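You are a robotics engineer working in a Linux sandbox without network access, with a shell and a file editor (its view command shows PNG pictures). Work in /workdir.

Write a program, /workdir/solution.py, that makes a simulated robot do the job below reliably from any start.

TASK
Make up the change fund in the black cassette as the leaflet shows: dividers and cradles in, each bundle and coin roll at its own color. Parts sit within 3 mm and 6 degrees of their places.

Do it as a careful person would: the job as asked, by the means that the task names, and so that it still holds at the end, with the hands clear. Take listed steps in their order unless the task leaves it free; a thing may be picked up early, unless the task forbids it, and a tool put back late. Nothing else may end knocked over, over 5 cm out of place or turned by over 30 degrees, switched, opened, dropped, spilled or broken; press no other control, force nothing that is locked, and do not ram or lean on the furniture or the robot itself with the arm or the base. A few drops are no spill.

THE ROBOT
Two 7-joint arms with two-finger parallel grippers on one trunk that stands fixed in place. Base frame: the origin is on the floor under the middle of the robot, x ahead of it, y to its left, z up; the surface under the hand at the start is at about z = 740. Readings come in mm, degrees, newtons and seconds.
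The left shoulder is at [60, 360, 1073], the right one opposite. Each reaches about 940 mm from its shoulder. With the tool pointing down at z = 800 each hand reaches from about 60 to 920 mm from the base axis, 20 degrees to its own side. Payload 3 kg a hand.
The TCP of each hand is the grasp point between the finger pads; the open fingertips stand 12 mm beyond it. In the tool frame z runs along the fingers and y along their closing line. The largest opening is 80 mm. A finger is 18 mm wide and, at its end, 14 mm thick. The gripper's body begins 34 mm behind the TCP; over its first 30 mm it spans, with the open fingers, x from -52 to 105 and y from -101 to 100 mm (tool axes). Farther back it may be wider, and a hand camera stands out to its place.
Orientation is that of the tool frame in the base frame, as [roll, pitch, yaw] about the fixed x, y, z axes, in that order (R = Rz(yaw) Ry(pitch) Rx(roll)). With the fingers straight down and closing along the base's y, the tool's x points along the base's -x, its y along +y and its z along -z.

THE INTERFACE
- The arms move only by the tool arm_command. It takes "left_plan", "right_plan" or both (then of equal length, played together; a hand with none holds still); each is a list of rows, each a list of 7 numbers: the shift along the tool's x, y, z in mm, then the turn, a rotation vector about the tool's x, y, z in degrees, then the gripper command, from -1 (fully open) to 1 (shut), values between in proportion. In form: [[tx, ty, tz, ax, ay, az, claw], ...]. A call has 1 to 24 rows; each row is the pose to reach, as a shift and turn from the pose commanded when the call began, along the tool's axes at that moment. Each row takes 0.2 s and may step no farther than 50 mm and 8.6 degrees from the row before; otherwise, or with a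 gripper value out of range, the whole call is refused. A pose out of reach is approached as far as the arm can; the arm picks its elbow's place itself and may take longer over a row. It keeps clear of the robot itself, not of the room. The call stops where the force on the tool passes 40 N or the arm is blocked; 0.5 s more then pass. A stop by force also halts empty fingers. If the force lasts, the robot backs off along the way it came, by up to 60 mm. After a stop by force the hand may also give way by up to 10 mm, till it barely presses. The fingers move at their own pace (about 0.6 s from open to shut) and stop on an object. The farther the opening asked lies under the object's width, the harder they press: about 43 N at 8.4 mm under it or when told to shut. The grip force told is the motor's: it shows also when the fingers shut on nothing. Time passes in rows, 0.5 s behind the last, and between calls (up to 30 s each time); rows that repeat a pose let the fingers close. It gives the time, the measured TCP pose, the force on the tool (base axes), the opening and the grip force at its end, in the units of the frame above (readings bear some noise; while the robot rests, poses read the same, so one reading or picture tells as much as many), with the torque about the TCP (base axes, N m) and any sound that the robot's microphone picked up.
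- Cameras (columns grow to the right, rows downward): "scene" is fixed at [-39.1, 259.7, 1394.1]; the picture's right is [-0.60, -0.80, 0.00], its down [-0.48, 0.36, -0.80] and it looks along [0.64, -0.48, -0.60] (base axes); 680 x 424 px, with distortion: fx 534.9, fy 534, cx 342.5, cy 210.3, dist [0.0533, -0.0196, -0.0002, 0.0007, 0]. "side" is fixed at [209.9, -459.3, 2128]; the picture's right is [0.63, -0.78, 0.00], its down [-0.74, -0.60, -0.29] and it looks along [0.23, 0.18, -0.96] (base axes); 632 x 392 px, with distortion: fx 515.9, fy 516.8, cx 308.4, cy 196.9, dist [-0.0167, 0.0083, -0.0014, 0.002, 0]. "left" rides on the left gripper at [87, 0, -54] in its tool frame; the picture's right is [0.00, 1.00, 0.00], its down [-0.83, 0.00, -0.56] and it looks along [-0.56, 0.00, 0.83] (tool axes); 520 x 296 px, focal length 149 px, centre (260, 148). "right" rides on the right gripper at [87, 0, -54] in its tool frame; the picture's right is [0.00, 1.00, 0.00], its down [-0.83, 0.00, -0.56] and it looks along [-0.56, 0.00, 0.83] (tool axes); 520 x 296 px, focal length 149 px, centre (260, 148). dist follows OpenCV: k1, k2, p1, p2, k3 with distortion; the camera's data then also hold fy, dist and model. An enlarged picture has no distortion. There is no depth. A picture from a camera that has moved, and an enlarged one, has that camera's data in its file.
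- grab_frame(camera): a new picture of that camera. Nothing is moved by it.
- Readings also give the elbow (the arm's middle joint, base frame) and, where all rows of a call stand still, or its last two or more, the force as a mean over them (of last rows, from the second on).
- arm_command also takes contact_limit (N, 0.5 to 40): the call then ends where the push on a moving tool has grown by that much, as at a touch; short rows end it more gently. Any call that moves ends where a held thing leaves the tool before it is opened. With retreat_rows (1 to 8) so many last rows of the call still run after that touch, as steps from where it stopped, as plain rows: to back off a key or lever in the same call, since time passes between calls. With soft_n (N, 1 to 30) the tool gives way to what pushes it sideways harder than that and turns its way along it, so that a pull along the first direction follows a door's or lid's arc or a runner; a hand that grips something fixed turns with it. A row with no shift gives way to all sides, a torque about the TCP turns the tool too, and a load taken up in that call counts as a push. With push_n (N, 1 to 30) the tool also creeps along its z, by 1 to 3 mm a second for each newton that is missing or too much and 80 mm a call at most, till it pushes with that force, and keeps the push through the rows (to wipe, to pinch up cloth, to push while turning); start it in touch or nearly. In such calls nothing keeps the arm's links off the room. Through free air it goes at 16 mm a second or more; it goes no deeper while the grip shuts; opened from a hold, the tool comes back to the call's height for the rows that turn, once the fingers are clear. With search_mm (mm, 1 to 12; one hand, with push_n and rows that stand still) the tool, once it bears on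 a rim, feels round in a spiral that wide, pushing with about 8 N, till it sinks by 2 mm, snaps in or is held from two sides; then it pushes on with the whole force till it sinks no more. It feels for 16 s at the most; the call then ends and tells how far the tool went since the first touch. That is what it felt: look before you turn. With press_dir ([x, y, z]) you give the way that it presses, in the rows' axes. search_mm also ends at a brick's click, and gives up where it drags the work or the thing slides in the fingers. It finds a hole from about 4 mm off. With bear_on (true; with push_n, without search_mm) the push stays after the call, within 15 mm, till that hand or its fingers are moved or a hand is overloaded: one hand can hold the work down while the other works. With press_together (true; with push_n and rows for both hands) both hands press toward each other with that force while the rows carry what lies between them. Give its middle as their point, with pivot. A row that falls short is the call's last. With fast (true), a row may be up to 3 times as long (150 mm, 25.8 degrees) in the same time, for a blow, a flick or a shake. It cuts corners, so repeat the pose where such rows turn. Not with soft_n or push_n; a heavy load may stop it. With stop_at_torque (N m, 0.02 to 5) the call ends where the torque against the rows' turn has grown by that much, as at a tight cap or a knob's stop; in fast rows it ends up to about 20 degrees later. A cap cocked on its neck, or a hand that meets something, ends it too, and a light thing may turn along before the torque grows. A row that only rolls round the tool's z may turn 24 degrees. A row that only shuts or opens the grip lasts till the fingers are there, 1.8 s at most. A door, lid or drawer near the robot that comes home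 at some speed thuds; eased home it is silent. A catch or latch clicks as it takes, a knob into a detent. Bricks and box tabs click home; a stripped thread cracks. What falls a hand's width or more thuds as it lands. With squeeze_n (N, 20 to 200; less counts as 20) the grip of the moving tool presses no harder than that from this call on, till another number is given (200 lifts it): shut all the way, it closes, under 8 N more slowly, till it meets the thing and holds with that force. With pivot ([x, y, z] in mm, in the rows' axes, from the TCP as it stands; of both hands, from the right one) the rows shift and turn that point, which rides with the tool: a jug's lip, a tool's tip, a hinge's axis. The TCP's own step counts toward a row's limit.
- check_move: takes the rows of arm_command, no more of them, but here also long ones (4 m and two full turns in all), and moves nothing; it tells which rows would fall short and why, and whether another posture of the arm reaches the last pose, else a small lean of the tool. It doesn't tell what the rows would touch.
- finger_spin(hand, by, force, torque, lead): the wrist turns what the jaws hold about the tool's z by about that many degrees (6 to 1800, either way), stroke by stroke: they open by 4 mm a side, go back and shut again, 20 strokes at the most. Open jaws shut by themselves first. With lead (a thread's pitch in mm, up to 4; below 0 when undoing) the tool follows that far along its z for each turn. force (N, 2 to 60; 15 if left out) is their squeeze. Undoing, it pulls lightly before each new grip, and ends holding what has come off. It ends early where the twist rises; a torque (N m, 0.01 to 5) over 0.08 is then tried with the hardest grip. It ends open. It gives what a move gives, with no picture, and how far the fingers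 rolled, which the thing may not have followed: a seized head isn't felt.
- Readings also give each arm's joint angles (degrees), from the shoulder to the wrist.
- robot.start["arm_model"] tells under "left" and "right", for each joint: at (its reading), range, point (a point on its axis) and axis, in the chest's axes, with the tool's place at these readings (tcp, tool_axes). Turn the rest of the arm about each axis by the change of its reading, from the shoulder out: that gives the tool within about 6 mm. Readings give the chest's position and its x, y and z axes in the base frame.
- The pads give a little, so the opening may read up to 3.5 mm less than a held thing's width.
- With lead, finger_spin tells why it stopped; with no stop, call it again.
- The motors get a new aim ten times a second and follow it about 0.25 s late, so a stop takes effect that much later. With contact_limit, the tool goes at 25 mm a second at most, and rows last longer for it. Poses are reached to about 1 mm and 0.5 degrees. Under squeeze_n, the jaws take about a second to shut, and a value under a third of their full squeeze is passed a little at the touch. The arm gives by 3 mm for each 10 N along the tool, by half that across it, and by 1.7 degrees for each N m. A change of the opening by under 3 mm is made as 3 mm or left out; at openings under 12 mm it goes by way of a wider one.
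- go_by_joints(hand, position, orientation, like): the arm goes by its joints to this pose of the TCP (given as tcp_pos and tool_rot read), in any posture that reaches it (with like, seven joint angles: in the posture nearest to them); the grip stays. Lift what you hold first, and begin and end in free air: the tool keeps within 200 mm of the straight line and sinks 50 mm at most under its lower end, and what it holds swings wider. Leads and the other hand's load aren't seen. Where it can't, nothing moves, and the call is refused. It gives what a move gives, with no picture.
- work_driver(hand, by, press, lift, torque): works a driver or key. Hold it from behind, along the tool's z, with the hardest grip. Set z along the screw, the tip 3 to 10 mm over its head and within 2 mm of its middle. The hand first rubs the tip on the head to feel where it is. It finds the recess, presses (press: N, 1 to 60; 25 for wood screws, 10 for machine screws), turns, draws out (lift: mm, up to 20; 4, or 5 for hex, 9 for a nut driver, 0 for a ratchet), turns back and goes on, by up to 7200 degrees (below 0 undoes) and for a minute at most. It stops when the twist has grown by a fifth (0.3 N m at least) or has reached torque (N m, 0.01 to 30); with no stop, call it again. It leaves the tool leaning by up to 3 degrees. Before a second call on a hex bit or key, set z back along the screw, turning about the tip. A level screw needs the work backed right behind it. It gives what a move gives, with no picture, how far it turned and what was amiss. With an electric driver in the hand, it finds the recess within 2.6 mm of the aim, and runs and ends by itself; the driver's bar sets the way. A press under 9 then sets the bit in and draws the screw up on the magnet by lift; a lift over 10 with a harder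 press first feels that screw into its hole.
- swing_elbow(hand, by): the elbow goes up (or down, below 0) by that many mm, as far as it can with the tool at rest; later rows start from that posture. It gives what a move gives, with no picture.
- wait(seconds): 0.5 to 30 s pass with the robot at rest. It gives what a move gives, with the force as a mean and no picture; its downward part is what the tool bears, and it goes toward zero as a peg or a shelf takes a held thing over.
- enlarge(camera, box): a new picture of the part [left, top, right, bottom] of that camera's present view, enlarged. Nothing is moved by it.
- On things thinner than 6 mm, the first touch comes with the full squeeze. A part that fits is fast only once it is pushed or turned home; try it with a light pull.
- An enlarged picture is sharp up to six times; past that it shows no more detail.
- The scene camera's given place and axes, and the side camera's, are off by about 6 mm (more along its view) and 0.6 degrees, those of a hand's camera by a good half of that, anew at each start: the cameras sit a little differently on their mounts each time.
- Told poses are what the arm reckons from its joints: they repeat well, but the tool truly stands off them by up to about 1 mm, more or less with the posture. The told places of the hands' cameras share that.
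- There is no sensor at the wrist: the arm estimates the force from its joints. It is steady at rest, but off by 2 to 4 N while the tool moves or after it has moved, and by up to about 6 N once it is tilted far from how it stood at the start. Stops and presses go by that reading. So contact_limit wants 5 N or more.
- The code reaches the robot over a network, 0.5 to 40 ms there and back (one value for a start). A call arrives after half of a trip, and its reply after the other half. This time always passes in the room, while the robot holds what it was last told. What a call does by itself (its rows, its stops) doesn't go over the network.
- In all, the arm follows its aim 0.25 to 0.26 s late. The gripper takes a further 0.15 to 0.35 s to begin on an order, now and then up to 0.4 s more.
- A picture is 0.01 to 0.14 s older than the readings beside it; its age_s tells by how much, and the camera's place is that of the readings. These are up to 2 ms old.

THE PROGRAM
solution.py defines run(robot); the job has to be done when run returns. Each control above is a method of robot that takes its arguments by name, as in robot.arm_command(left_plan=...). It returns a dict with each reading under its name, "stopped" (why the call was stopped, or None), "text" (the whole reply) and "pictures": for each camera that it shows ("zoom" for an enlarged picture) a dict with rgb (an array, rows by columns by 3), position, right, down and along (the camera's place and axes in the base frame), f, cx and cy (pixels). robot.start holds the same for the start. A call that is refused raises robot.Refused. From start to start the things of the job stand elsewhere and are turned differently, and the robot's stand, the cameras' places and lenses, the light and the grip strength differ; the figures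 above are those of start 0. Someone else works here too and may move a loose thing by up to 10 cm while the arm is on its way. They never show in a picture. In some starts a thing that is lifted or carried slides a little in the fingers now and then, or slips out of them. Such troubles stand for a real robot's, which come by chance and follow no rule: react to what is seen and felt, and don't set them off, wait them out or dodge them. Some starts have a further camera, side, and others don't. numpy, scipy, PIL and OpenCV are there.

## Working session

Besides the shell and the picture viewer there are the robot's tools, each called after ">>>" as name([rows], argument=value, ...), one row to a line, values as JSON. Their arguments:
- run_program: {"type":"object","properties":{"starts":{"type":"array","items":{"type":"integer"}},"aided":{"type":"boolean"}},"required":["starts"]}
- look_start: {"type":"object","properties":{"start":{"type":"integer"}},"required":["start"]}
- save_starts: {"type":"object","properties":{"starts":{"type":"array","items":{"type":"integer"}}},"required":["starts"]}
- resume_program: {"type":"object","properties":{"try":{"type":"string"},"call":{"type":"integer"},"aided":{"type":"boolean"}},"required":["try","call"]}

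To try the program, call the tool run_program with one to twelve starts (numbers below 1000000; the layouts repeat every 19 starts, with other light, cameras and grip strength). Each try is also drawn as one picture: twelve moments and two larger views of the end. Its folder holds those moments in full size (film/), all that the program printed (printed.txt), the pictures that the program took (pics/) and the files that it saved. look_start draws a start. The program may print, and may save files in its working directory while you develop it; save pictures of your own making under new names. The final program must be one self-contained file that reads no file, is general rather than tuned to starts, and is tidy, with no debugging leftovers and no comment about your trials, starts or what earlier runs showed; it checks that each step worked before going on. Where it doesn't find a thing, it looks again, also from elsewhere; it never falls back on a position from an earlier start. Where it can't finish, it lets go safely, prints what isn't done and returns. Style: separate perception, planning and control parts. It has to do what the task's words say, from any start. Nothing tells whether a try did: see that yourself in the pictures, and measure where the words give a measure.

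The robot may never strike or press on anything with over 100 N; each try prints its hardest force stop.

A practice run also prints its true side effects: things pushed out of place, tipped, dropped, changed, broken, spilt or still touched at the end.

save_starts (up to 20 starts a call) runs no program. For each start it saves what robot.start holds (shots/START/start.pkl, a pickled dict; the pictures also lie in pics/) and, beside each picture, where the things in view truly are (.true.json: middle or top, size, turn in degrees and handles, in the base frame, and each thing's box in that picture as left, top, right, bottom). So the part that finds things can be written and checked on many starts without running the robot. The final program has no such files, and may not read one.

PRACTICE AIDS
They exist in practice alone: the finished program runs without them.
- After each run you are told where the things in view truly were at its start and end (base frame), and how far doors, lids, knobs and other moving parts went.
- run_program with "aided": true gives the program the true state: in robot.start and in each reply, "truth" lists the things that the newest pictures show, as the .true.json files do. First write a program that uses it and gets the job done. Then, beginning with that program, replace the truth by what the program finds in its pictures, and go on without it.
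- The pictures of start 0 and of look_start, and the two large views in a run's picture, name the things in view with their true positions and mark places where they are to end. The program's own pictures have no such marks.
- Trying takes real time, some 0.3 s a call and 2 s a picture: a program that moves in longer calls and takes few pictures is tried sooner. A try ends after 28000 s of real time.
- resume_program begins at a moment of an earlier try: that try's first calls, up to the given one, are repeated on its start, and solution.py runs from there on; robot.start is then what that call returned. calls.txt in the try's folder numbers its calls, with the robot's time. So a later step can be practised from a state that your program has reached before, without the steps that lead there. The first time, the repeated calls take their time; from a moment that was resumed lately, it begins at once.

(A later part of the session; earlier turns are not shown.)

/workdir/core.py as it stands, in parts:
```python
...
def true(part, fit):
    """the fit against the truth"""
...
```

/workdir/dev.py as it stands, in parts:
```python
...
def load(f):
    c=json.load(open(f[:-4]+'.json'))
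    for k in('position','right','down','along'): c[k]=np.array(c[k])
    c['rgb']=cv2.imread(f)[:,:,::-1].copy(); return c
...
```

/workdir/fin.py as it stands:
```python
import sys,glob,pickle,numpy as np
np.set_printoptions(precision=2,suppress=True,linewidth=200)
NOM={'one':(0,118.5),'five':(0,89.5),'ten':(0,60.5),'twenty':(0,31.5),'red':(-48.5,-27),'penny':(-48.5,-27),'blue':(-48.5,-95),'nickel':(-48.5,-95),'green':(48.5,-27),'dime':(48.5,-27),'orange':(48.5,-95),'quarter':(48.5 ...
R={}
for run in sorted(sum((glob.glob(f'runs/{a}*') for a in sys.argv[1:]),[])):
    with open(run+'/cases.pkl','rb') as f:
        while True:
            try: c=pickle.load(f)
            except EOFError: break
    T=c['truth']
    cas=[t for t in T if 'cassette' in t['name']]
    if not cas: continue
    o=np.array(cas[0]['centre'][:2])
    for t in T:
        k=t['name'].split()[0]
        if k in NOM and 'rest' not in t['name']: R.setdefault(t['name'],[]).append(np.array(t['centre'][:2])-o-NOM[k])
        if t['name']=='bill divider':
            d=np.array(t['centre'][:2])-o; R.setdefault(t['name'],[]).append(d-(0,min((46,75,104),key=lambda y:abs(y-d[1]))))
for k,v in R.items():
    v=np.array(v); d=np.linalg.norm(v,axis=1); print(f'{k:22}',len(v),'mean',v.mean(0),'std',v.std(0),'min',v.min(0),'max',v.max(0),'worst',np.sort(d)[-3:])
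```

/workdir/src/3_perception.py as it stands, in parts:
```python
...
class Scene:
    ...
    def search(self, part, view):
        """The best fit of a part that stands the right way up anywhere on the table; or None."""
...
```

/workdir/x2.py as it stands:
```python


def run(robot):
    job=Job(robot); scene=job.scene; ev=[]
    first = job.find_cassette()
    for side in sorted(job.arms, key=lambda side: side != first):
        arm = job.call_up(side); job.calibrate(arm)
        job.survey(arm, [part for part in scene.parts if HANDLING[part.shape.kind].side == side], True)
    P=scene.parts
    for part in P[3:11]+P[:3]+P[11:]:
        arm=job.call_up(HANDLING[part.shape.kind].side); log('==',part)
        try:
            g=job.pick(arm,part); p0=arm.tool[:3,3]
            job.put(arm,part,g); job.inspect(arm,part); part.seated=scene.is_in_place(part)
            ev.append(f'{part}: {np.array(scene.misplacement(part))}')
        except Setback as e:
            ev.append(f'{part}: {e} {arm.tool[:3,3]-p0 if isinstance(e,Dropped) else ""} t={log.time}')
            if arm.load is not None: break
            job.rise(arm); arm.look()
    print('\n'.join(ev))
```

>>> run_program(starts=[3802,3813,3815,3818,3801,3811,3992,4003,4005,3993,3996,3999], aided=true)

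```text
start 3802: the program ran to its end; ended at 482 s after 393 calls; force stops 0; side effects: none; picture: runs/021_start3802/film.png
truly, at the start (base frame, mm): bill divider middle [561.0, 120.0, 767.0], turned -10.0 degrees; bill divider middle [568.0, 158.0, 767.0], turned -10.0 degrees; bill divider middle [574.0, 195.0, 767.0], turned -10.0 degrees; one dollar bundle middle [587.0, 270.0, 778.0], turned -10.0 degrees; five dollar bundle middle [600.0, 345.0, 778.0], turned -10.0 degrees; ten dollar bundle middle [581.0, 233.0, 778.0], turned -10.0 degrees; twenty dollar bundle middle [594.0, 308.0, 778.0], turned -10.0 degrees; red coin cradle middle [587.0, -437.0, 753.0], turned -69.0 degrees; penny roll middle [742.0, -359.0, 755.0], turned -96.0 degrees; blue coin cradle middle [574.0, -268.0, 753.0], turned -97.0 degrees; nickel roll middle [731.0, -462.0, 756.0], turned -96.0 degrees; green coin cradle middle [473.0, -580.0, 753.0], turned -126.0 degrees; dime roll middle [747.0, -308.0, 754.0], turned -96.0 degrees; orange coin cradle middle [615.0, -336.0, 753.0], turned -80.0 degrees; quarter roll middle [736.0, -410.0, 757.0], turned -96.0 degrees; bill rack middle [581.0, 233.0, 750.0], turned -10.0 degrees
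truly, at the end (base frame, mm): bill divider middle [675.0, 25.0, 770.0], turned 0.0 degrees; bill divider middle [676.0, -5.0, 770.0], turned 0.0 degrees; bill divider middle [675.0, -34.0, 770.0], turned 0.0 degrees; one dollar bundle middle [675.0, 39.0, 781.0], turned 0.0 degrees; five dollar bundle middle [674.0, 10.0, 781.0], turned 0.0 degrees; ten dollar bundle middle [675.0, -19.0, 781.0], turned 0.0 degrees; twenty dollar bundle middle [675.0, -47.0, 781.0], turned 0.0 degrees; red coin cradle middle [627.0, -106.0, 765.0], turned -90.0 degrees; penny roll middle [627.0, -107.0, 776.0], turned -90.0 degrees; blue coin cradle middle [627.0, -175.0, 765.0], turned -90.0 degrees; nickel roll middle [628.0, -175.0, 777.0], turned -90.0 degrees; green coin cradle middle [723.0, -106.0, 765.0], turned -90.0 degrees; dime roll middle [723.0, -105.0, 775.0], turned -90.0 degrees; orange coin cradle middle [724.0, -175.0, 765.0], turned -90.0 degrees; quarter roll middle [724.0, -174.0, 778.0], turned -90.0 degrees; bill rack middle [581.0, 233.0, 750.0], turned -10.0 degrees
The change fund is made up.

start 3813: the program ran to its end; ended at 601 s after 468 calls; force stops 0; side effects: none; picture: runs/021_start3813/film.png
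truly, at the start (base frame, mm): bill divider middle [589.0, 123.0, 767.0], turned -11.0 degrees; bill divider middle [666.0, 74.0, 762.0], turned 0.0 degrees; bill divider middle [603.0, 198.0, 767.0], turned -11.0 degrees; one dollar bundle middle [617.0, 273.0, 778.0], turned -11.0 degrees; five dollar bundle middle [631.0, 347.0, 778.0], turned -11.0 degrees; ten dollar bundle middle [610.0, 235.0, 778.0], turned -11.0 degrees; twenty dollar bundle middle [624.0, 310.0, 778.0], turned -11.0 degrees; red coin cradle middle [426.0, -320.0, 753.0], turned -154.0 degrees; penny roll middle [799.0, -349.0, 755.0], turned -94.0 degrees; blue coin cradle middle [498.0, -220.0, 753.0], turned 107.0 degrees; nickel roll middle [793.0, -453.0, 756.0], turned -94.0 degrees; green coin cradle middle [610.0, -475.0, 753.0], turned 143.0 degrees; dime roll middle [802.0, -298.0, 754.0], turned -94.0 degrees; orange coin cradle middle [543.0, -311.0, 753.0], turned -59.0 degrees; quarter roll middle [796.0, -400.0, 757.0], turned -94.0 degrees; bill rack middle [610.0, 235.0, 750.0], turned -11.0 degrees
truly, at the end (base frame, mm): bill divider middle [675.0, -4.0, 770.0], turned 0.0 degrees; bill divider middle [676.0, -33.0, 770.0], turned 0.0 degrees; bill divider middle [675.0, 25.0, 770.0], turned 0.0 degrees; one dollar bundle middle [675.0, 39.0, 781.0], turned 0.0 degrees; five dollar bundle middle [675.0, 10.0, 781.0], turned 0.0 degrees; ten dollar bundle middle [675.0, -19.0, 781.0], turned 0.0 degrees; twenty dollar bundle middle [675.0, -48.0, 781.0], turned 0.0 degrees; red coin cradle middle [627.0, -106.0, 765.0], turned -90.0 degrees; penny roll middle [627.0, -106.0, 776.0], turned -90.0 degrees; blue coin cradle middle [627.0, -174.0, 765.0], turned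 90.0 degrees; nickel roll middle [628.0, -174.0, 777.0], turned -90.0 degrees; green coin cradle middle [724.0, -106.0, 765.0], turned 90.0 degrees; dime roll middle [724.0, -105.0, 775.0], turned -90.0 degrees; orange coin cradle middle [723.0, -174.0, 765.0], turned -90.0 degrees; quarter roll middle [723.0, -174.0, 778.0], turned -90.0 degrees; bill rack middle [610.0, 235.0, 750.0], turned -11.0 degrees
The divider: the fingers missed it.
The change fund is made up.

start 3815: the program ran to its end; ended at 582 s after 440 calls; force stops 0; side effects: none; picture: runs/021_start3815/film.png
truly, at the start (base frame, mm): bill divider middle [744.0, 9.0, 767.0], turned 18.0 degrees; bill divider middle [732.0, 45.0, 767.0], turned 18.0 degrees; bill divider middle [720.0, 81.0, 767.0], turned 18.0 degrees; one dollar bundle middle [697.0, 153.0, 778.0], turned 18.0 degrees; five dollar bundle middle [674.0, 226.0, 778.0], turned 18.0 degrees; ten dollar bundle middle [709.0, 117.0, 778.0], turned 18.0 degrees; twenty dollar bundle middle [685.0, 190.0, 778.0], turned 18.0 degrees; red coin cradle middle [750.0, -567.0, 753.0], turned -90.0 degrees; penny roll middle [874.0, -469.0, 755.0], turned -80.0 degrees; blue coin cradle middle [601.0, -395.0, 753.0], turned 132.0 degrees; nickel roll middle [892.0, -571.0, 756.0], turned -80.0 degrees; green coin cradle middle [689.0, -662.0, 753.0], turned -66.0 degrees; dime roll middle [866.0, -418.0, 754.0], turned -80.0 degrees; orange coin cradle middle [729.0, -432.0, 753.0], turned -84.0 degrees; quarter roll middle [883.0, -519.0, 757.0], turned -80.0 degrees; bill rack middle [709.0, 117.0, 750.0], turned 18.0 degrees
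truly, at the end (base frame, mm): bill divider middle [776.0, -155.0, 770.0], turned 0.0 degrees; bill divider middle [775.0, -183.0, 770.0], turned 0.0 degrees; bill divider middle [775.0, -125.0, 770.0], turned 0.0 degrees; one dollar bundle middle [775.0, -111.0, 781.0], turned 0.0 degrees; five dollar bundle middle [774.0, -140.0, 781.0], turned 0.0 degrees; ten dollar bundle middle [774.0, -169.0, 781.0], turned 0.0 degrees; twenty dollar bundle middle [774.0, -198.0, 781.0], turned 0.0 degrees; red coin cradle middle [727.0, -257.0, 765.0], turned -90.0 degrees; penny roll middle [727.0, -256.0, 776.0], turned -90.0 degrees; blue coin cradle middle [726.0, -324.0, 765.0], turned 90.0 degrees; nickel roll middle [727.0, -323.0, 777.0], turned -90.0 degrees; green coin cradle middle [824.0, -257.0, 765.0], turned -90.0 degrees; dime roll middle [824.0, -256.0, 775.0], turned -90.0 degrees; orange coin cradle middle [823.0, -325.0, 765.0], turned -90.0 degrees; quarter roll middle [823.0, -324.0, 778.0], turned -90.0 degrees
The red cradle: it is not where it was seen.
The blue roll: it cannot be put in as it is held.
The change fund is made up.

start 3818: the program ran to its end; ended at 485 s after 383 calls; force stops 0; side effects: none; picture: runs/021_start3818/film.png
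truly, at the start (base frame, mm): bill divider middle [600.0, 53.0, 767.0], turned -3.0 degrees; bill divider middle [602.0, 91.0, 767.0], turned -3.0 degrees; bill divider middle [604.0, 129.0, 767.0], turned -3.0 degrees; one dollar bundle middle [608.0, 205.0, 778.0], turned -3.0 degrees; five dollar bundle middle [611.0, 281.0, 778.0], turned -3.0 degrees; ten dollar bundle middle [606.0, 167.0, 778.0], turned -3.0 degrees; twenty dollar bundle middle [609.0, 243.0, 778.0], turned -3.0 degrees; red coin cradle middle [513.0, -371.0, 753.0], turned -144.0 degrees; penny roll middle [763.0, -394.0, 755.0], turned -87.0 degrees; blue coin cradle middle [658.0, -321.0, 753.0], turned -90.0 degrees; nickel roll middle [769.0, -497.0, 756.0], turned -87.0 degrees; green coin cradle middle [526.0, -640.0, 753.0], turned 25.0 degrees; dime roll middle [760.0, -342.0, 754.0], turned -87.0 degrees; orange coin cradle middle [623.0, -414.0, 753.0], turned 55.0 degrees; quarter roll middle [766.0, -445.0, 757.0], turned -87.0 degrees; change fund cassette middle [675.0, -130.0, 761.0], turned -90.0 degrees
truly, at the end (base frame, mm): bill divider middle [676.0, -55.0, 770.0], turned 0.0 degrees; bill divider middle [675.0, -26.0, 770.0], turned 0.0 degrees; bill divider middle [675.0, -84.0, 770.0], turned 0.0 degrees; one dollar bundle middle [674.0, -11.0, 781.0], turned 0.0 degrees; five dollar bundle middle [674.0, -40.0, 781.0], turned 0.0 degrees; ten dollar bundle middle [673.0, -69.0, 781.0], turned 0.0 degrees; twenty dollar bundle middle [674.0, -97.0, 781.0], turned 0.0 degrees; red coin cradle middle [627.0, -157.0, 765.0], turned -90.0 degrees; penny roll middle [628.0, -156.0, 776.0], turned -90.0 degrees; blue coin cradle middle [627.0, -225.0, 765.0],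 turned -90.0 degrees; nickel roll middle [628.0, -225.0, 777.0], turned -90.0 degrees; green coin cradle middle [724.0, -156.0, 765.0], turned 90.0 degrees; dime roll middle [724.0, -156.0, 775.0], turned -90.0 degrees; orange coin cradle middle [724.0, -225.0, 765.0], turned 90.0 degrees; quarter roll middle [725.0, -224.0, 778.0], turned -90.0 degrees; coin roll rest middle [764.0, -418.0, 744.0], turned -87.0 degrees
The change fund is made up.

start 3801: the program ran to its end; ended at 564 s after 449 calls; force stops 0; side effects: none; picture: runs/021_start3801/film.png
truly, at the start (base frame, mm): bill divider middle [526.0, 157.0, 767.0], turned -7.0 degrees; bill divider middle [530.0, 195.0, 767.0], turned -7.0 degrees; bill divider middle [535.0, 232.0, 767.0], turned -7.0 degrees; one dollar bundle middle [545.0, 308.0, 778.0], turned -7.0 degrees; five dollar bundle middle [554.0, 383.0, 778.0], turned -7.0 degrees; ten dollar bundle middle [540.0, 270.0, 778.0], turned -7.0 degrees; twenty dollar bundle middle [549.0, 345.0, 778.0], turned -7.0 degrees; red coin cradle middle [629.0, -309.0, 753.0], turned -77.0 degrees; penny roll middle [760.0, -312.0, 755.0], turned -97.0 degrees; blue coin cradle middle [627.0, -225.0, 753.0], turned -76.0 degrees; nickel roll middle [746.0, -415.0, 756.0], turned -97.0 degrees; green coin cradle middle [544.0, -438.0, 753.0], turned -49.0 degrees; dime roll middle [767.0, -261.0, 754.0], turned -97.0 degrees; orange coin cradle middle [464.0, -231.0, 753.0], turned 129.0 degrees; quarter roll middle [753.0, -362.0, 757.0], turned -97.0 degrees; bill rack middle [540.0, 270.0, 750.0], turned -7.0 degrees
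truly, at the end (base frame, mm): bill divider middle [625.0, 45.0, 770.0], turned 0.0 degrees; bill divider middle [625.0, 74.0, 770.0], turned 0.0 degrees; bill divider middle [625.0, 16.0, 770.0], turned 0.0 degrees; one dollar bundle middle [625.0, 89.0, 781.0], turned 0.0 degrees; five dollar bundle middle [625.0, 60.0, 781.0], turned 0.0 degrees; ten dollar bundle middle [624.0, 31.0, 781.0], turned 0.0 degrees; twenty dollar bundle middle [625.0, 2.0, 781.0], turned 0.0 degrees; red coin cradle middle [577.0, -56.0, 765.0], turned -90.0 degrees; penny roll middle [576.0, -57.0, 776.0], turned -90.0 degrees; blue coin cradle middle [577.0, -125.0, 765.0], turned -90.0 degrees; nickel roll middle [577.0, -125.0, 777.0], turned -90.0 degrees; green coin cradle middle [674.0, -57.0, 765.0], turned -90.0 degrees; dime roll middle [674.0, -56.0, 775.0], turned -90.0 degrees; orange coin cradle middle [673.0, -124.0, 765.0], turned 90.0 degrees; quarter roll middle [674.0, -125.0, 778.0], turned -90.0 degrees; bill rack middle [540.0, 270.0, 750.0], turned -7.0 degrees
The divider: it slipped out of the fingers.
The blue cradle: it is not where it was seen.
The change fund is made up.

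start 3811: the program ran to its end; ended at 529 s after 411 calls; force stops 0; side effects: none; picture: runs/021_start3811/film.png
truly, at the start (base frame, mm): bill divider middle [653.0, 99.0, 767.0], turned -16.0 degrees; bill divider middle [664.0, 136.0, 767.0], turned -16.0 degrees; bill divider middle [674.0, 172.0, 767.0], turned -16.0 degrees; one dollar bundle middle [696.0, 245.0, 778.0], turned -16.0 degrees; five dollar bundle middle [717.0, 318.0, 778.0], turned -16.0 degrees; ten dollar bundle middle [685.0, 209.0, 778.0], turned -16.0 degrees; twenty dollar bundle middle [706.0, 282.0, 778.0], turned -16.0 degrees; red coin cradle middle [506.0, -492.0, 753.0], turned -58.0 degrees; penny roll middle [731.0, -401.0, 755.0], turned -113.0 degrees; blue coin cradle middle [535.0, -314.0, 753.0], turned -83.0 degrees; nickel roll middle [691.0, -496.0, 756.0], turned -113.0 degrees; green coin cradle middle [597.0, -620.0, 753.0], turned 50.0 degrees; dime roll middle [750.0, -353.0, 754.0], turned -113.0 degrees; orange coin cradle middle [382.0, -360.0, 753.0], turned 109.0 degrees; quarter roll middle [711.0, -448.0, 757.0], turned -113.0 degrees; change fund cassette middle [625.0, -130.0, 761.0], turned -90.0 degrees
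truly, at the end (base frame, mm): bill divider middle [625.0, -84.0, 770.0], turned 0.0 degrees; bill divider middle [625.0, -55.0, 770.0], turned 0.0 degrees; bill divider middle [625.0, -26.0, 770.0], turned 0.0 degrees; one dollar bundle middle [624.0, -11.0, 781.0], turned 0.0 degrees; five dollar bundle middle [625.0, -40.0, 781.0], turned 0.0 degrees; ten dollar bundle middle [625.0, -69.0, 781.0], turned 0.0 degrees; twenty dollar bundle middle [624.0, -98.0, 781.0], turned 0.0 degrees; red coin cradle middle [577.0, -156.0, 765.0], turned -90.0 degrees; penny roll middle [577.0, -157.0, 776.0], turned -90.0 degrees; blue coin cradle middle [577.0, -225.0, 765.0], turned -90.0 degrees; nickel roll middle [577.0, -224.0, 777.0], turned -90.0 degrees; green coin cradle middle [673.0, -157.0, 765.0], turned 90.0 degrees; dime roll middle [674.0, -156.0, 775.0], turned -90.0 degrees; orange coin cradle middle [673.0, -225.0, 765.0], turned 90.0 degrees; quarter roll middle [673.0, -224.0, 778.0], turned -90.0 degrees; coin roll rest middle [720.0, -426.0, 744.0], turned -113.0 degrees
The orange cradle: it is not where it was seen.
The change fund is made up.

start 3992: the program ran to its end; ended at 483 s after 386 calls; force stops 0; side effects: none; picture: runs/021_start3992/film.png
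truly, at the start (base frame, mm): bill divider middle [561.0, 120.0, 767.0], turned -10.0 degrees; bill divider middle [568.0, 158.0, 767.0], turned -10.0 degrees; bill divider middle [574.0, 195.0, 767.0], turned -10.0 degrees; one dollar bundle middle [587.0, 270.0, 778.0], turned -10.0 degrees; five dollar bundle middle [600.0, 345.0, 778.0], turned -10.0 degrees; ten dollar bundle middle [581.0, 233.0, 778.0], turned -10.0 degrees; twenty dollar bundle middle [594.0, 308.0, 778.0], turned -10.0 degrees; red coin cradle middle [587.0, -437.0, 753.0], turned -69.0 degrees; penny roll middle [742.0, -359.0, 755.0], turned -96.0 degrees; blue coin cradle middle [574.0, -268.0, 753.0], turned -97.0 degrees; nickel roll middle [731.0, -462.0, 756.0], turned -96.0 degrees; green coin cradle middle [473.0, -580.0, 753.0], turned -126.0 degrees; dime roll middle [747.0, -308.0, 754.0], turned -96.0 degrees; orange coin cradle middle [615.0, -336.0, 753.0], turned -80.0 degrees; quarter roll middle [736.0, -410.0, 757.0], turned -96.0 degrees; bill rack middle [581.0, 233.0, 750.0], turned -10.0 degrees
truly, at the end (base frame, mm): bill divider middle [676.0, -4.0, 770.0], turned 0.0 degrees; bill divider middle [676.0, 24.0, 770.0], turned 0.0 degrees; bill divider middle [675.0, -34.0, 770.0], turned 0.0 degrees; one dollar bundle middle [675.0, 39.0, 781.0], turned 0.0 degrees; five dollar bundle middle [674.0, 11.0, 781.0], turned 0.0 degrees; ten dollar bundle middle [675.0, -19.0, 781.0], turned 0.0 degrees; twenty dollar bundle middle [674.0, -48.0, 781.0], turned 0.0 degrees; red coin cradle middle [627.0, -107.0, 765.0], turned -90.0 degrees; penny roll middle [627.0, -107.0, 776.0], turned -90.0 degrees; blue coin cradle middle [627.0, -175.0, 765.0], turned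 -90.0 degrees; nickel roll middle [627.0, -175.0, 777.0], turned -90.0 degrees; green coin cradle middle [723.0, -106.0, 765.0], turned -90.0 degrees; dime roll middle [724.0, -105.0, 775.0], turned -90.0 degrees; orange coin cradle middle [724.0, -175.0, 765.0], turned -90.0 degrees; quarter roll middle [724.0, -174.0, 778.0], turned -90.0 degrees; bill rack middle [581.0, 233.0, 750.0], turned -10.0 degrees
The change fund is made up.

start 4003: the program ran to its end; ended at 700 s after 522 calls; force stops 0; side effects: none; picture: runs/021_start4003/film.png
truly, at the start (base frame, mm): bill divider middle [589.0, 123.0, 767.0], turned -11.0 degrees; bill divider middle [666.0, 74.0, 762.0], turned 0.0 degrees; bill divider middle [603.0, 198.0, 767.0], turned -11.0 degrees; one dollar bundle middle [617.0, 273.0, 778.0], turned -11.0 degrees; five dollar bundle middle [631.0, 347.0, 778.0], turned -11.0 degrees; ten dollar bundle middle [610.0, 235.0, 778.0], turned -11.0 degrees; twenty dollar bundle middle [624.0, 310.0, 778.0], turned -11.0 degrees; red coin cradle middle [426.0, -320.0, 753.0], turned -154.0 degrees; penny roll middle [799.0, -349.0, 755.0], turned -94.0 degrees; blue coin cradle middle [498.0, -220.0, 753.0], turned 107.0 degrees; nickel roll middle [793.0, -453.0, 756.0], turned -94.0 degrees; green coin cradle middle [610.0, -475.0, 753.0], turned 143.0 degrees; dime roll middle [802.0, -298.0, 754.0], turned -94.0 degrees; orange coin cradle middle [543.0, -311.0, 753.0], turned -59.0 degrees; quarter roll middle [796.0, -400.0, 757.0], turned -94.0 degrees; bill rack middle [610.0, 235.0, 750.0], turned -11.0 degrees
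truly, at the end (base frame, mm): bill divider middle [675.0, -5.0, 770.0], turned 0.0 degrees; bill divider middle [676.0, -34.0, 770.0], turned 0.0 degrees; bill divider middle [675.0, 24.0, 770.0], turned 0.0 degrees; one dollar bundle middle [675.0, 39.0, 781.0], turned 0.0 degrees; five dollar bundle middle [675.0, 10.0, 781.0], turned 0.0 degrees; ten dollar bundle middle [675.0, -19.0, 781.0], turned 0.0 degrees; twenty dollar bundle middle [675.0, -48.0, 781.0], turned 0.0 degrees; red coin cradle middle [627.0, -106.0, 765.0], turned -90.0 degrees; penny roll middle [628.0, -106.0, 776.0], turned -90.0 degrees; blue coin cradle middle [627.0, -175.0, 765.0], turned 90.0 degrees; nickel roll middle [628.0, -174.0, 777.0], turned -90.0 degrees; green coin cradle middle [724.0, -106.0, 765.0], turned 90.0 degrees; dime roll middle [723.0, -106.0, 775.0], turned -90.0 degrees; orange coin cradle middle [724.0, -175.0, 765.0], turned -90.0 degrees; quarter roll middle [724.0, -176.0, 778.0], turned -90.0 degrees; bill rack middle [610.0, 235.0, 750.0], turned -11.0 degrees
The divider: it slipped out of the fingers.
The blue bundle: it slipped out of the fingers.
The change fund is made up.

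start 4005: the program ran to its end; ended at 583 s after 442 calls; force stops 0; side effects: none; picture: runs/021_start4005/film.png
truly, at the start (base frame, mm): bill divider middle [744.0, 9.0, 767.0], turned 18.0 degrees; bill divider middle [732.0, 45.0, 767.0], turned 18.0 degrees; bill divider middle [720.0, 81.0, 767.0], turned 18.0 degrees; one dollar bundle middle [697.0, 153.0, 778.0], turned 18.0 degrees; five dollar bundle middle [674.0, 226.0, 778.0], turned 18.0 degrees; ten dollar bundle middle [709.0, 117.0, 778.0], turned 18.0 degrees; twenty dollar bundle middle [685.0, 190.0, 778.0], turned 18.0 degrees; red coin cradle middle [750.0, -567.0, 753.0], turned -90.0 degrees; penny roll middle [874.0, -469.0, 755.0], turned -80.0 degrees; blue coin cradle middle [601.0, -395.0, 753.0], turned 132.0 degrees; nickel roll middle [892.0, -571.0, 756.0], turned -80.0 degrees; green coin cradle middle [689.0, -662.0, 753.0], turned -66.0 degrees; dime roll middle [866.0, -418.0, 754.0], turned -80.0 degrees; orange coin cradle middle [729.0, -432.0, 753.0], turned -84.0 degrees; quarter roll middle [883.0, -519.0, 757.0], turned -80.0 degrees; bill rack middle [709.0, 117.0, 750.0], turned 18.0 degrees
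truly, at the end (base frame, mm): bill divider middle [775.0, -126.0, 770.0], turned 0.0 degrees; bill divider middle [776.0, -183.0, 770.0], turned 0.0 degrees; bill divider middle [776.0, -155.0, 770.0], turned 0.0 degrees; one dollar bundle middle [774.0, -111.0, 781.0], turned 0.0 degrees; five dollar bundle middle [774.0, -140.0, 781.0], turned 0.0 degrees; ten dollar bundle middle [775.0, -169.0, 781.0], turned 0.0 degrees; twenty dollar bundle middle [774.0, -198.0, 781.0], turned 0.0 degrees; red coin cradle middle [727.0, -257.0, 765.0], turned -90.0 degrees; penny roll middle [728.0, -256.0, 776.0], turned -90.0 degrees; blue coin cradle middle [727.0, -325.0, 765.0], turned 90.0 degrees; nickel roll middle [728.0, -325.0, 777.0], turned -90.0 degrees; green coin cradle middle [823.0, -256.0, 765.0], turned -90.0 degrees; dime roll middle [823.0, -255.0, 775.0], turned -90.0 degrees; orange coin cradle middle [824.0, -324.0, 765.0], turned -90.0 degrees; quarter roll middle [823.0, -325.0, 778.0], turned -90.0 degrees
The orange cradle: it is not where it was seen.
The change fund is made up.

start 3993: the program ran to its end; ended at 479 s after 387 calls; force stops 0; side effects: none; picture: runs/021_start3993/film.png
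truly, at the start (base frame, mm): bill divider middle [683.0, 107.0, 767.0], turned 26.0 degrees; bill divider middle [666.0, 141.0, 767.0], turned 26.0 degrees; bill divider middle [649.0, 175.0, 767.0], turned 26.0 degrees; one dollar bundle middle [615.0, 243.0, 778.0], turned 26.0 degrees; five dollar bundle middle [582.0, 311.0, 778.0], turned 26.0 degrees; ten dollar bundle middle [632.0, 209.0, 778.0], turned 26.0 degrees; twenty dollar bundle middle [599.0, 277.0, 778.0], turned 26.0 degrees; red coin cradle middle [592.0, -392.0, 753.0], turned -83.0 degrees; penny roll middle [705.0, -374.0, 755.0], turned -83.0 degrees; blue coin cradle middle [427.0, -190.0, 753.0], turned 91.0 degrees; nickel roll middle [717.0, -477.0, 756.0], turned -83.0 degrees; green coin cradle middle [502.0, -567.0, 753.0], turned -34.0 degrees; dime roll middle [699.0, -323.0, 754.0], turned -83.0 degrees; orange coin cradle middle [421.0, -423.0, 753.0], turned 6.0 degrees; quarter roll middle [711.0, -425.0, 757.0], turned -83.0 degrees; bill rack middle [632.0, 209.0, 750.0], turned 26.0 degrees
truly, at the end (base frame, mm): bill divider middle [626.0, -26.0, 770.0], turned 0.0 degrees; bill divider middle [624.0, -55.0, 770.0], turned 0.0 degrees; bill divider middle [625.0, -84.0, 770.0], turned 0.0 degrees; one dollar bundle middle [625.0, -10.0, 781.0], turned 0.0 degrees; five dollar bundle middle [624.0, -40.0, 781.0], turned 0.0 degrees; ten dollar bundle middle [624.0, -69.0, 781.0], turned 0.0 degrees; twenty dollar bundle middle [624.0, -98.0, 781.0], turned 0.0 degrees; red coin cradle middle [577.0, -157.0, 765.0], turned -90.0 degrees; penny roll middle [577.0, -157.0, 776.0], turned -90.0 degrees; blue coin cradle middle [577.0, -225.0, 765.0], turned 90.0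 degrees; nickel roll middle [577.0, -225.0, 777.0], turned -90.0 degrees; green coin cradle middle [673.0, -156.0, 765.0], turned -90.0 degrees; dime roll middle [674.0, -156.0, 775.0], turned -90.0 degrees; orange coin cradle middle [674.0, -225.0, 765.0], turned 90.0 degrees; quarter roll middle [673.0, -224.0, 778.0], turned -90.0 degrees; coin roll rest middle [708.0, -401.0, 744.0], turned -83.0 degrees
The change fund is made up.

start 3996: the program ran to its end; ended at 476 s after 388 calls; force stops 0; side effects: none; picture: runs/021_start3996/film.png
truly, at the start (base frame, mm): bill divider middle [748.0, 122.0, 767.0], turned 17.0 degrees; bill divider middle [737.0, 158.0, 767.0], turned 17.0 degrees; bill divider middle [726.0, 194.0, 767.0], turned 17.0 degrees; one dollar bundle middle [703.0, 267.0, 778.0], turned 17.0 degrees; five dollar bundle middle [680.0, 339.0, 778.0], turned 17.0 degrees; ten dollar bundle middle [714.0, 230.0, 778.0], turned 17.0 degrees; twenty dollar bundle middle [692.0, 303.0, 778.0], turned 17.0 degrees; red coin cradle middle [567.0, -354.0, 753.0], turned -79.0 degrees; penny roll middle [825.0, -340.0, 755.0], turned -90.0 degrees; blue coin cradle middle [677.0, -280.0, 753.0], turned -92.0 degrees; nickel roll middle [825.0, -443.0, 756.0], turned -90.0 degrees; green coin cradle middle [627.0, -486.0, 753.0], turned -150.0 degrees; dime roll middle [825.0, -288.0, 754.0], turned -90.0 degrees; orange coin cradle middle [689.0, -353.0, 753.0], turned -84.0 degrees; quarter roll middle [825.0, -391.0, 757.0], turned -90.0 degrees; bill rack middle [714.0, 230.0, 750.0], turned 17.0 degrees
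truly, at the end (base frame, mm): bill divider middle [725.0, 25.0, 770.0], turned 0.0 degrees; bill divider middle [724.0, -5.0, 770.0], turned 0.0 degrees; bill divider middle [725.0, -34.0, 770.0], turned 0.0 degrees; one dollar bundle middle [725.0, 40.0, 781.0], turned 0.0 degrees; five dollar bundle middle [724.0, 10.0, 781.0], turned 0.0 degrees; ten dollar bundle middle [724.0, -19.0, 781.0], turned 0.0 degrees; twenty dollar bundle middle [724.0, -48.0, 781.0], turned 0.0 degrees; red coin cradle middle [677.0, -106.0, 765.0], turned -90.0 degrees; penny roll middle [677.0, -106.0, 776.0], turned -90.0 degrees; blue coin cradle middle [677.0, -175.0, 765.0], turned -90.0 degrees; nickel roll middle [677.0, -175.0, 777.0], turned -90.0 degrees; green coin cradle middle [774.0, -106.0, 765.0], turned -90.0 degrees; dime roll middle [774.0, -105.0, 775.0], turned -90.0 degrees; orange coin cradle middle [773.0, -175.0, 765.0], turned -90.0 degrees; quarter roll middle [773.0, -176.0, 778.0], turned -90.0 degrees
The change fund is made up.

start 3999: the program ran to its end; ended at 485 s after 386 calls; force stops 0; side effects: none; picture: runs/021_start3999/film.png
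truly, at the start (base frame, mm): bill divider middle [524.0, 7.0, 767.0], turned 3.0 degrees; bill divider middle [522.0, 45.0, 767.0], turned 3.0 degrees; bill divider middle [520.0, 83.0, 767.0], turned 3.0 degrees; one dollar bundle middle [516.0, 159.0, 778.0], turned 3.0 degrees; five dollar bundle middle [512.0, 235.0, 778.0], turned 3.0 degrees; ten dollar bundle middle [518.0, 121.0, 778.0], turned 3.0 degrees; twenty dollar bundle middle [514.0, 197.0, 778.0], turned 3.0 degrees; red coin cradle middle [553.0, -532.0, 753.0], turned 130.0 degrees; penny roll middle [704.0, -433.0, 755.0], turned -86.0 degrees; blue coin cradle middle [560.0, -372.0, 753.0], turned -92.0 degrees; nickel roll middle [711.0, -536.0, 756.0], turned -86.0 degrees; green coin cradle middle [523.0, -663.0, 753.0], turned -7.0 degrees; dime roll middle [701.0, -381.0, 754.0], turned -86.0 degrees; orange coin cradle middle [453.0, -423.0, 753.0], turned 89.0 degrees; quarter roll middle [708.0, -484.0, 757.0], turned -86.0 degrees; bill rack middle [518.0, 121.0, 750.0], turned 3.0 degrees
truly, at the end (base frame, mm): bill divider middle [625.0, -105.0, 770.0], turned 0.0 degrees; bill divider middle [625.0, -76.0, 770.0], turned 0.0 degrees; bill divider middle [625.0, -134.0, 770.0], turned 0.0 degrees; one dollar bundle middle [624.0, -62.0, 781.0], turned 0.0 degrees; five dollar bundle middle [624.0, -90.0, 781.0], turned 0.0 degrees; ten dollar bundle middle [625.0, -119.0, 781.0], turned 0.0 degrees; twenty dollar bundle middle [624.0, -148.0, 781.0], turned 0.0 degrees; red coin cradle middle [577.0, -207.0, 765.0], turned 90.0 degrees; penny roll middle [578.0, -206.0, 776.0], turned -90.0 degrees; blue coin cradle middle [577.0, -274.0, 765.0], turned -90.0 degrees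; nickel roll middle [578.0, -275.0, 777.0], turned -90.0 degrees; green coin cradle middle [674.0, -206.0, 765.0], turned 90.0 degrees; dime roll middle [674.0, -206.0, 775.0], turned -90.0 degrees; orange coin cradle middle [673.0, -274.0, 765.0], turned 90.0 degrees; quarter roll middle [673.0, -275.0, 778.0], turned -90.0 degrees; coin roll rest middle [706.0, -460.0, 744.0], turned -86.0 degrees
The change fund is made up.
```

```bash
cd /workdir; python3 fin.py 021 | cut -c1-150; python3 odd.py 021 | grep -v "astray\|way up\|survey\|examined" | cut -c1-160; grep -c unwind runs/021*/log.txt | grep -v ":0"
```

```text
bill divider           36 mean [0.22 0.25] std [0.53 0.43] min [-1.  0.] max [1. 1.] worst [1.41 1.41 1.41]
one dollar bundle      12 mean [-0.33  0.58] std [0.47 0.49] min [-1.  -0.5] max [0.  1.5] worst [1.12 1.5  1.5 ]
five dollar bundle     12 mean [-0.67  0.58] std [0.47 0.28] min [-1.   0.5] max [0.  1.5] worst [1.12 1.12 1.8 ]
ten dollar bundle      12 mean [-0.5  0.5] std [0.65 0.  ] min [-2.   0.5] max [0.  0.5] worst [1.12 1.12 2.06]
twenty dollar bundle   12 mean [-0.67  0.67] std [0.47 0.37] min [-1.   0.5] max [0.  1.5] worst [1.12 1.5  1.8 ]
red coin cradle        12 mean [0.5 0.5] std [0.  0.5] min [0.5 0. ] max [0.5 1. ] worst [1.12 1.12 1.12]
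penny roll             12 mean [0.75 0.58] std [0.6  0.49] min [-0.5  0. ] max [1.5 1. ] worst [1.8 1.8 1.8]
blue coin cradle       12 mean [0.42 0.25] std [0.28 0.43] min [-0.5  0. ] max [0.5 1. ] worst [1.12 1.12 1.12]
nickel roll            12 mean [1.   0.42] std [0.5  0.49] min [0.5 0. ] max [1.5 1. ] worst [1.5 1.8 1.8]
green coin cradle      12 mean [0.08 0.75] std [0.49 0.43] min [-0.5  0. ] max [0.5 1. ] worst [1.12 1.12 1.12]
dime roll              12 mean [0.25 1.42] std [0.43 0.49] min [-0.5  1. ] max [0.5 2. ] worst [2.06 2.06 2.06]
orange coin cradle     12 mean [0.   0.33] std [0.5  0.47] min [-0.5  0. ] max [0.5 1. ] worst [1.12 1.12 1.12]
quarter roll           12 mean [0.   0.58] std [0.65 0.86] min [-0.5 -1. ] max [1.5 2. ] worst [1.12 1.8  2.06]
##### runs/021_start3801
62.6 == divider
   75.8 stop: stopped in row 5 (left hand): the held thing left the tool; the commanded pose is now the measured one miss [-0.16 0.4 -0.17 0.07 0.09 0.19
   75.8 DROP divider [525.63 157.48 856.84]
   76.7 SETBACK it slipped out of the fingers
   89.0 explored divider q=0.87 c=1.00 [523.6 150. 776. 22.4 -0. -7.3] ERR [0.6 0. -0. ] yaw -0 tilt 23
200.3 == orange cradle
   220.3 in hand 0.93 [0.2 -0.1 0.6 -0. -3.3 -0. ] ERR [-0.3 -0.5 -0.1] yaw -90 tilt 3
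253.3 == blue cradle
   256.4 track blue cradle q=0.06 c=0.07 [0.7 1. -1.8 1.6 -4.1 1. ] ERR [86.4 15.8 -1.5] yaw -89 tilt 0
   256.4 SETBACK it is not where it was seen
   268.9 explored blue cradle q=0.87 c=1.00 [540.6 -240.8 752.9 0.3 -0. 14.5] ERR [0.6 -0.8 -0.1] yaw -90 tilt 0
##### runs/021_start3802
91.4 == divider
##### runs/021_start3811
121.6 == divider
   138.1 in hand 0.86 [0.3 -0.1 4.5 -0. -0.3 -0. ] ERR [-0.8 -0.7 1.1] yaw 0 tilt 0
150.1 == orange cradle
   158.8 track orange cradle q=0.24 c=0.50 [8. -6.5 -2. 3.9 -3.1 -0.6] ERR [21.6 19.7 -1.7] yaw 29 tilt 0
   158.8 SETBACK it is not where it was seen
   170.9 explored orange cradle q=0.79 c=1.00 [381.9 -359.6 751.8 0.1 -0.3 18.9] ERR [-0.1 0.4 -1.2] yaw 90 tilt 0
##### runs/021_start3813
95.5 == divider
124.4 == divider
   127.8 track divider q=0.91 c=1.00 [0.2 -3.5 -1.7 -0.8 -0.7 0.1] ERR [0.1 -0.5 3.4] yaw -1 tilt 0
   132.8 SETBACK the fingers missed it
   146.2 explored divider q=0.79 c=0.91 [666.3 74.1 761.9 -0. -0.3 -0.6] ERR [0.3 0.1 -0.1] yaw -1 tilt 0
   174.3 push [769.4 73.13 779.11] [653.41 74.33 779.11]
   219.0 explored divider q=0.83 c=0.87 [557. 74. 761.6 -0.1 -0.2 -0.6] ERR [-0. -0. -0.4] yaw -1 tilt 0
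##### runs/021_start3815
228.8 == red cradle
   232.5 track red cradle q=0.06 c=0.00 [0. 0.3 0.6 1. 0.3 0.4] ERR [-45.6 53.9 0.8] yaw -88 tilt 0
   232.5 SETBACK it is not where it was seen
   245.1 explored red cradle q=0.88 c=1.00 [793.3 -618.8 751.8 0.8 -0.2 -1.6] ERR [-0.7 1.2 -1.2] yaw -90 tilt 0
315.5 == green roll
   315.5 pick right [0. 0. 9.81] [0.12 0. -0.99] cost 3.1 opening 34.4
338.6 == blue roll
   338.6 pick right [0. 0. 10.14] [0.57 0. -0.82] cost 5.9 opening 37.7
   351.7 SETBACK it cannot be put in as it is held
   351.7 set down [490. -120. 760.71]
   378.1 explored blue roll q=0.90 c=1.00 [490.7 -120. 751.4 -131.7 -0.6 -120.3] ERR [-1.3 0. 0.4] yaw 90 tilt 90
##### runs/021_start3818
64.5 == divider
91.3 == divider
141.9 == orange cradle
   161.2 in hand 0.92 [-0.3 0.2 -0.1 0. -3.6 -0.1] ERR [0.1 -0.3 -0.6] yaw 90 tilt 4
##### runs/021_start3992
63.3 == divider
90.3 == divider
372.7 == red bundle
   388.9 in hand 0.85 [-0.6 -0.1 12.1 -0. 0.4 -0.2] ERR [0.3 -0.6 -0.5] yaw 0 tilt 0
##### runs/021_start3993
##### runs/021_start3996
63.9 == divider
##### runs/021_start3999
63.5 == divider
116.8 == divider
##### runs/021_start4003
71.3 == divider
   83.6 stop: stopped in row 4 (left hand): the held thing left the tool; the commanded pose is now the measured one miss [-0.11 -0.52 0.01 0.04 -0.02 -0
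   83.6 DROP divider [589.09 123.72 787.46]
   84.7 SETBACK it slipped out of the fingers
   98.1 explored divider q=0.84 c=0.99 [589.6 124.7 767.8 -0. 0.1 169.4] ERR [0.6 0.7 0.8] yaw 0 tilt 0
152.6 == divider
   174.3 sunk [0.36 -0.06 2.44 0.1 -0.38 0.09]
179.6 == divider
   194.9 explored divider q=0.86 c=0.90 [666.5 75.2 763.3 -0.2 -0.2 -0.2] ERR [0.5 1.2 1.3] yaw -0 tilt 0
   218.6 push [769.42 74.9 779.98] [653.42 75.3 779.98]
   263.1 explored divider q=0.83 c=0.86 [556.8 75.4 762.5 0. -0.1 -0.4] ERR [0.8 0.4 0.5] yaw 1 tilt 0
513.5 == blue bundle
   529.2 stop: stopped in row 1 (left hand): the held thing left the tool; the commanded pose is now the measured one miss [0.24 -0.2 67.29 -0.07 -0.29 0
   529.2 DROP blue bundle [617.91 272.31 801.38]
   530.3 SETBACK it slipped out of the fingers
   543.1 explored blue bundle q=0.94 c=0.99 [617.6 274.4 778.5 0.1 -0.1 -10.6] ERR [0.6 0.4 0.5] yaw 0 tilt 0
##### runs/021_start4005
63.4 == divider
   63.4 pick right [0. 0. 26.01] [0.12 0. -0.99] cost 3.1 opening 16.0
100.5 == divider
154.3 == orange cradle
   158.5 track orange cradle q=0.05 c=0.00 [0. -0.2 -0.4 -1.9 -0.2 -0.9] ERR [-50.9 38.9 0.1] yaw -87 tilt 0
   158.5 SETBACK it is not where it was seen
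   172.4 explored orange cradle q=0.80 c=1.00 [781.3 -468.3 752.9 0.8 -0.5 4.4] ERR [0.3 0.7 -0.1] yaw -90 tilt 0
220.4 == green cradle
   241.8 sunk [0.35 0.03 6.21 0.02 -0.25 -0.22]
303.2 == orange roll
   308.3 track orange roll q=0.84 c=1.00 [13. 2.3 -1.3 0.9 -1.8 3.3] ERR [2.8 2.2 -1. ] yaw -90 tilt 90
332.4 == green roll
   332.4 pick right [0. 0. 9.81] [0.12 0. -0.99] cost 3.1 opening 34.4
355.7 == blue roll
   355.7 pick right [-4. 0. 5.97] [0.47 0. -0.88] cost 3.3 opening 37.7
   373.1 in hand 0.2 [-0.1 0.4 -0.7 0.1 -0.7 0.5] ERR [0.4 0.8 1.3] yaw 90 tilt 91
493.6 == purple bundle
   537.0 track red roll q=0.57 c=0.99 [1.4 0.2 -0.2 0. 0.9 -0.2] ERR [-0.5 2.1 -0.1] yaw 90 tilt 90
   537.0 track red bundle q=0.87 c=1.00 [-0.9 0.8 1.3 1.8 0.3 -0.1] ERR [-0.3 2.7 1.1] yaw 0 tilt 0
   537.0 RECHECK red bundle [2.25 1.9 ]
537.0 == red bundle
   558.8 explored red bundle q=0.81 c=1.00 [773.6 -138.4 781. -0.4 0. -179.7] ERR [-0.4 1.6 -0. ] yaw 0 tilt 0
```

```bash
cd /workdir; ls start0/pics shots/0 shots/0/pics; python3 - <<'EOF'
import json,glob
keys=set(); names=set()
for f in glob.glob('shots/*/pics/*.true.json'):
    d=json.load(open(f)); d=d if isinstance(d,list) else d.get('things',d)
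    for t in d: keys|=set(t); names.add(t['name'])
print(keys); print(sorted(names))
EOF
grep -h " cassette q" runs/02[01]*/log.txt | python3 -c "
import sys,re,numpy as np
v=np.array([re.search(r'\[(.*)\]',l).group(1).split() for l in sys.stdin if 'locate' not in l],float); print(len(v),v.mean(0).round(2),v.std(0).round(2),np.abs(v).max(0))"
grep -h calibrated runs/02[01]*/log.txt | python3 -c "
import sys,re,numpy as np
v=np.array([re.search(r'\[([^]]*)\]',l).group(1).split() for l in sys.stdin],float); e=np.c_[(v[:,0]-625+25)%50-25,(v[:,1]+30+25)%50-25,v[:,2]-740,v[:,5]]
print('first',e[::2].mean(0).round(2),e[::2].std(0).round(2),'second',e[1::2].mean(0).round(2),e[1::2].std(0).round(2))"
```

```text
shots/0:
pics
start.pkl

shots/0/pics:
000_left.json
000_left.png
000_left.true.json
000_right.json
000_right.png
000_right.true.json
000_scene.json
000_scene.png
000_scene.true.json
000_side.json
000_side.png
000_side.true.json

start0/pics:
000_left.json
000_left.png
000_right.json
000_right.png
000_scene.json
000_scene.png
000_side.json
000_side.png
{'tilt', 'size', 'name', 'centre', 'yaw', 'box', 'foot_top_z'}
['bill divider', 'bill rack', 'blue coin cradle', 'change fund cassette', 'dime roll', 'five dollar bundle', 'green coin cradle', 'nickel roll', 'one dollar bundle', 'orange coin cradle', 'penny roll', 'quarter roll', 'red coin cradle', 'ten dollar bundle', 'twenty dollar bundle']
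692 [ 0.06  0.03  0.17 -0.01 -0.    0.02] [0.47 0.47 0.45 0.08 0.07 0.12] [1.5 1.7 1.8 0.3 0.3 0.4]
first [-0.13  0.23 -0.74  0.05] [0.54 0.58 0.58 0.1 ] second [-0.03  0.33 -0.56  0.07] [0.47 0.44 0.45 0.08]
```

```bash
cd /workdir; grep "DROP" runs/*/log.txt | awk '{print $1,$3,$4,$5}' | sed 's/runs.//; s/.log.txt:[0-9.]*//' | tr '\n' ';' | cut -c1-2500; echo; grep -c "handover" runs/*/log.txt | grep -v ":0"; grep -h "DROP" runs/*/log.txt | grep -c roll
```

```text
013_start0 DROP divider [;014_start15 DROP blue cradle;014_start5 DROP green cradle;015_start11 DROP orange cradle;015_start11 DROP blue cradle;015_start11 DROP blue bundle;015_start12 DROP divider [619.94;015_start12 DROP red cradle;015_start12 DROP yellow bundle;015_start16 DROP divider [663.6;015_start16 DROP orange cradle;015_start16 DROP green cradle;017_start3004 DROP blue cradle;017_start3004 DROP purple bundle;020_start3015 DROP green cradle;020_start3017 DROP divider [732.79;020_start3017 DROP blue cradle;021_start3801 DROP divider [525.63;021_start4003 DROP divider [589.09;021_start4003 DROP blue bundle;

runs/013_start0/log.txt:3
runs/013_start15/log.txt:1
runs/013_start3/log.txt:3
runs/015_start11/log.txt:1
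0
```

```bash
cd /workdir; wc -l x1.py x2.py x3.py; cat x3.py; ls runs | tr '\n' ' '; tail -30 runs/013_start3/solution.py
```

```text
  31 x1.py
  20 x2.py
  26 x3.py
  77 total


def run(robot):
    job=Job(robot); L,R=job.arms['left'],job.arms['right']
    print(robot.start['arm_model']['left']['range'])
    r=robot.check_move(left_plan=[[0,0,50,0,0,0,-1],[-600,0,50,0,0,0,-1]]); print({k:v for k,v in r.items() if k!='pictures'})
    r=robot.check_move(left_plan=[[0,0,50,0,0,0,-1]]); print({k:v for k,v in r.items() if k!='pictures'})
    def go(arm,*h,**k):
        s=arm.move(*h,**k); r=robot.wait(seconds=.5)
        print('  ',arm.side,s and s[:160],departure(arm.tool,h[-1]).round(1),r[arm.side+'_joint angles'],r[arm.side+'_elbow'])
        return s
    job.park(R); job.park(L)
    C=np.array([480,0,930.])
    for roll,(yl,yr),near in ((45,(0,0),'left'),(45,(0,180),'left'),(45,(180,0),'right'),(45,(180,180),'right')):
        print('case',roll,yl,yr,near)
        def H(arm,yaw,sep):
            return pose(C+X*sep/2*(-1 if arm.side==near else 1))@pose(turn=-X*roll*arm.sign)@hand_pose((0,0,12 if arm is L else 6),yaw)
        L.asked_opening=30; R.asked_opening=44
        go(L,hand_pose((480,220,1000),yl)); go(R,hand_pose((480,-220,1000),yr))
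        go(R,H(R,yr,100))
        for sep in (100,84,72,62,54):
            g=H(L,yl,2*sep-100)
            if sep==100: go(L,g@pose(-Z*70))
            if go(L,g): break
            if sep==72: robot.grab_frame(camera='scene'); robot.grab_frame(camera='left')
        go(L,L.aim@pose(-Z*80),hand_pose((480,260,1000),yl)); go(R,hand_pose((480,-260,1000),yr))
002_start3 003_start3 004_start3 005_start3 007_start1 008_start3 009_start3 010_start0 011_start0 011_start1 011_start2 011_start4 012_start0 013_start0 013_start15 013_start3 013_start8 014_start0 014_start15 014_start3 014_start5 014_start6 014_start8 015_start1 015_start10 015_start11 015_start12 015_start13 015_start14 015_start16 015_start17 015_start2 015_start4 015_start7 015_start9 016_start1 016_start11 016_start13 016_start14 016_start18 016_start2 017_start3002 017_start3003 017_start3004 017_start3005 017_start3006 017_start3007 017_start3008 017_start3009 017_start3010 017_start3011 018_start14 019_start14 020_start3010 020_start3012 020_start3013 020_start3014 020_start3015 020_start3016 020_start3017 020_start3018 020_start3019 020_start3020 021_start3801 021_start3802 021_start3811 021_start3813 021_start3815 021_start3818 021_start3992 021_start3993 021_start3996 021_start3999 021_start4003 021_start4005 
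def run(robot):
    try:
        Job(robot).run()
    except Setback as setback:
        print(setback)


import pickle as _pickle
np.set_printoptions(precision=2, suppress=True, linewidth=220, legacy='1.25')
def log(*a):
    line = ' '.join([f"{log.time:6.1f}", *[str(round(float(x), 2) if isinstance(x, (float, np.floating)) else np.array(x) if isinstance(x, tuple) else x) for x in a]])
    if log.recording:
        with open('log.txt', 'a') as f: f.write(line + '\n')
    else: print(line)
log.time = 0
log.pictures = -2
log.recording = True
def euler(fr): return np.r_[fr[:3,3],Rotation.from_matrix(fr[:3,:3]).as_euler('xyz',degrees=True)].round(1)
def show(fit, ref=None):
    return fit and f"q={fit.quality:.2f} s={fit.support:.2f} c={fit.color:.2f} {euler(fit.frame) if ref is None else departure(fit.frame, ref).round(1)}"
def _describe(t):
    return dict(kind=t.shape.kind, color=t.shape.color, size=t.shape.size, frame=t.frame, place=t.place, seated=t.seated)
def record(tag, views, scene, part=None, extra=None):
    if not log.recording: return
    with open('cases.pkl', 'ab') as f:
        _pickle.dump(dict(tag=tag, t=log.time, extra=extra, views=[dict(picture=v.index, told=v.told, tool=v.tool, opening=v.opening,
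                          mount_error=v.camera.mount_error, table=v.camera.table_color) for v in views],
                          part=None if part is None else scene.parts.index(part), parts=[_describe(p) for p in scene.parts],
                          fixed=[_describe(t) for t in (scene.cassette, scene.leaflet, scene.rack)]), f)
```

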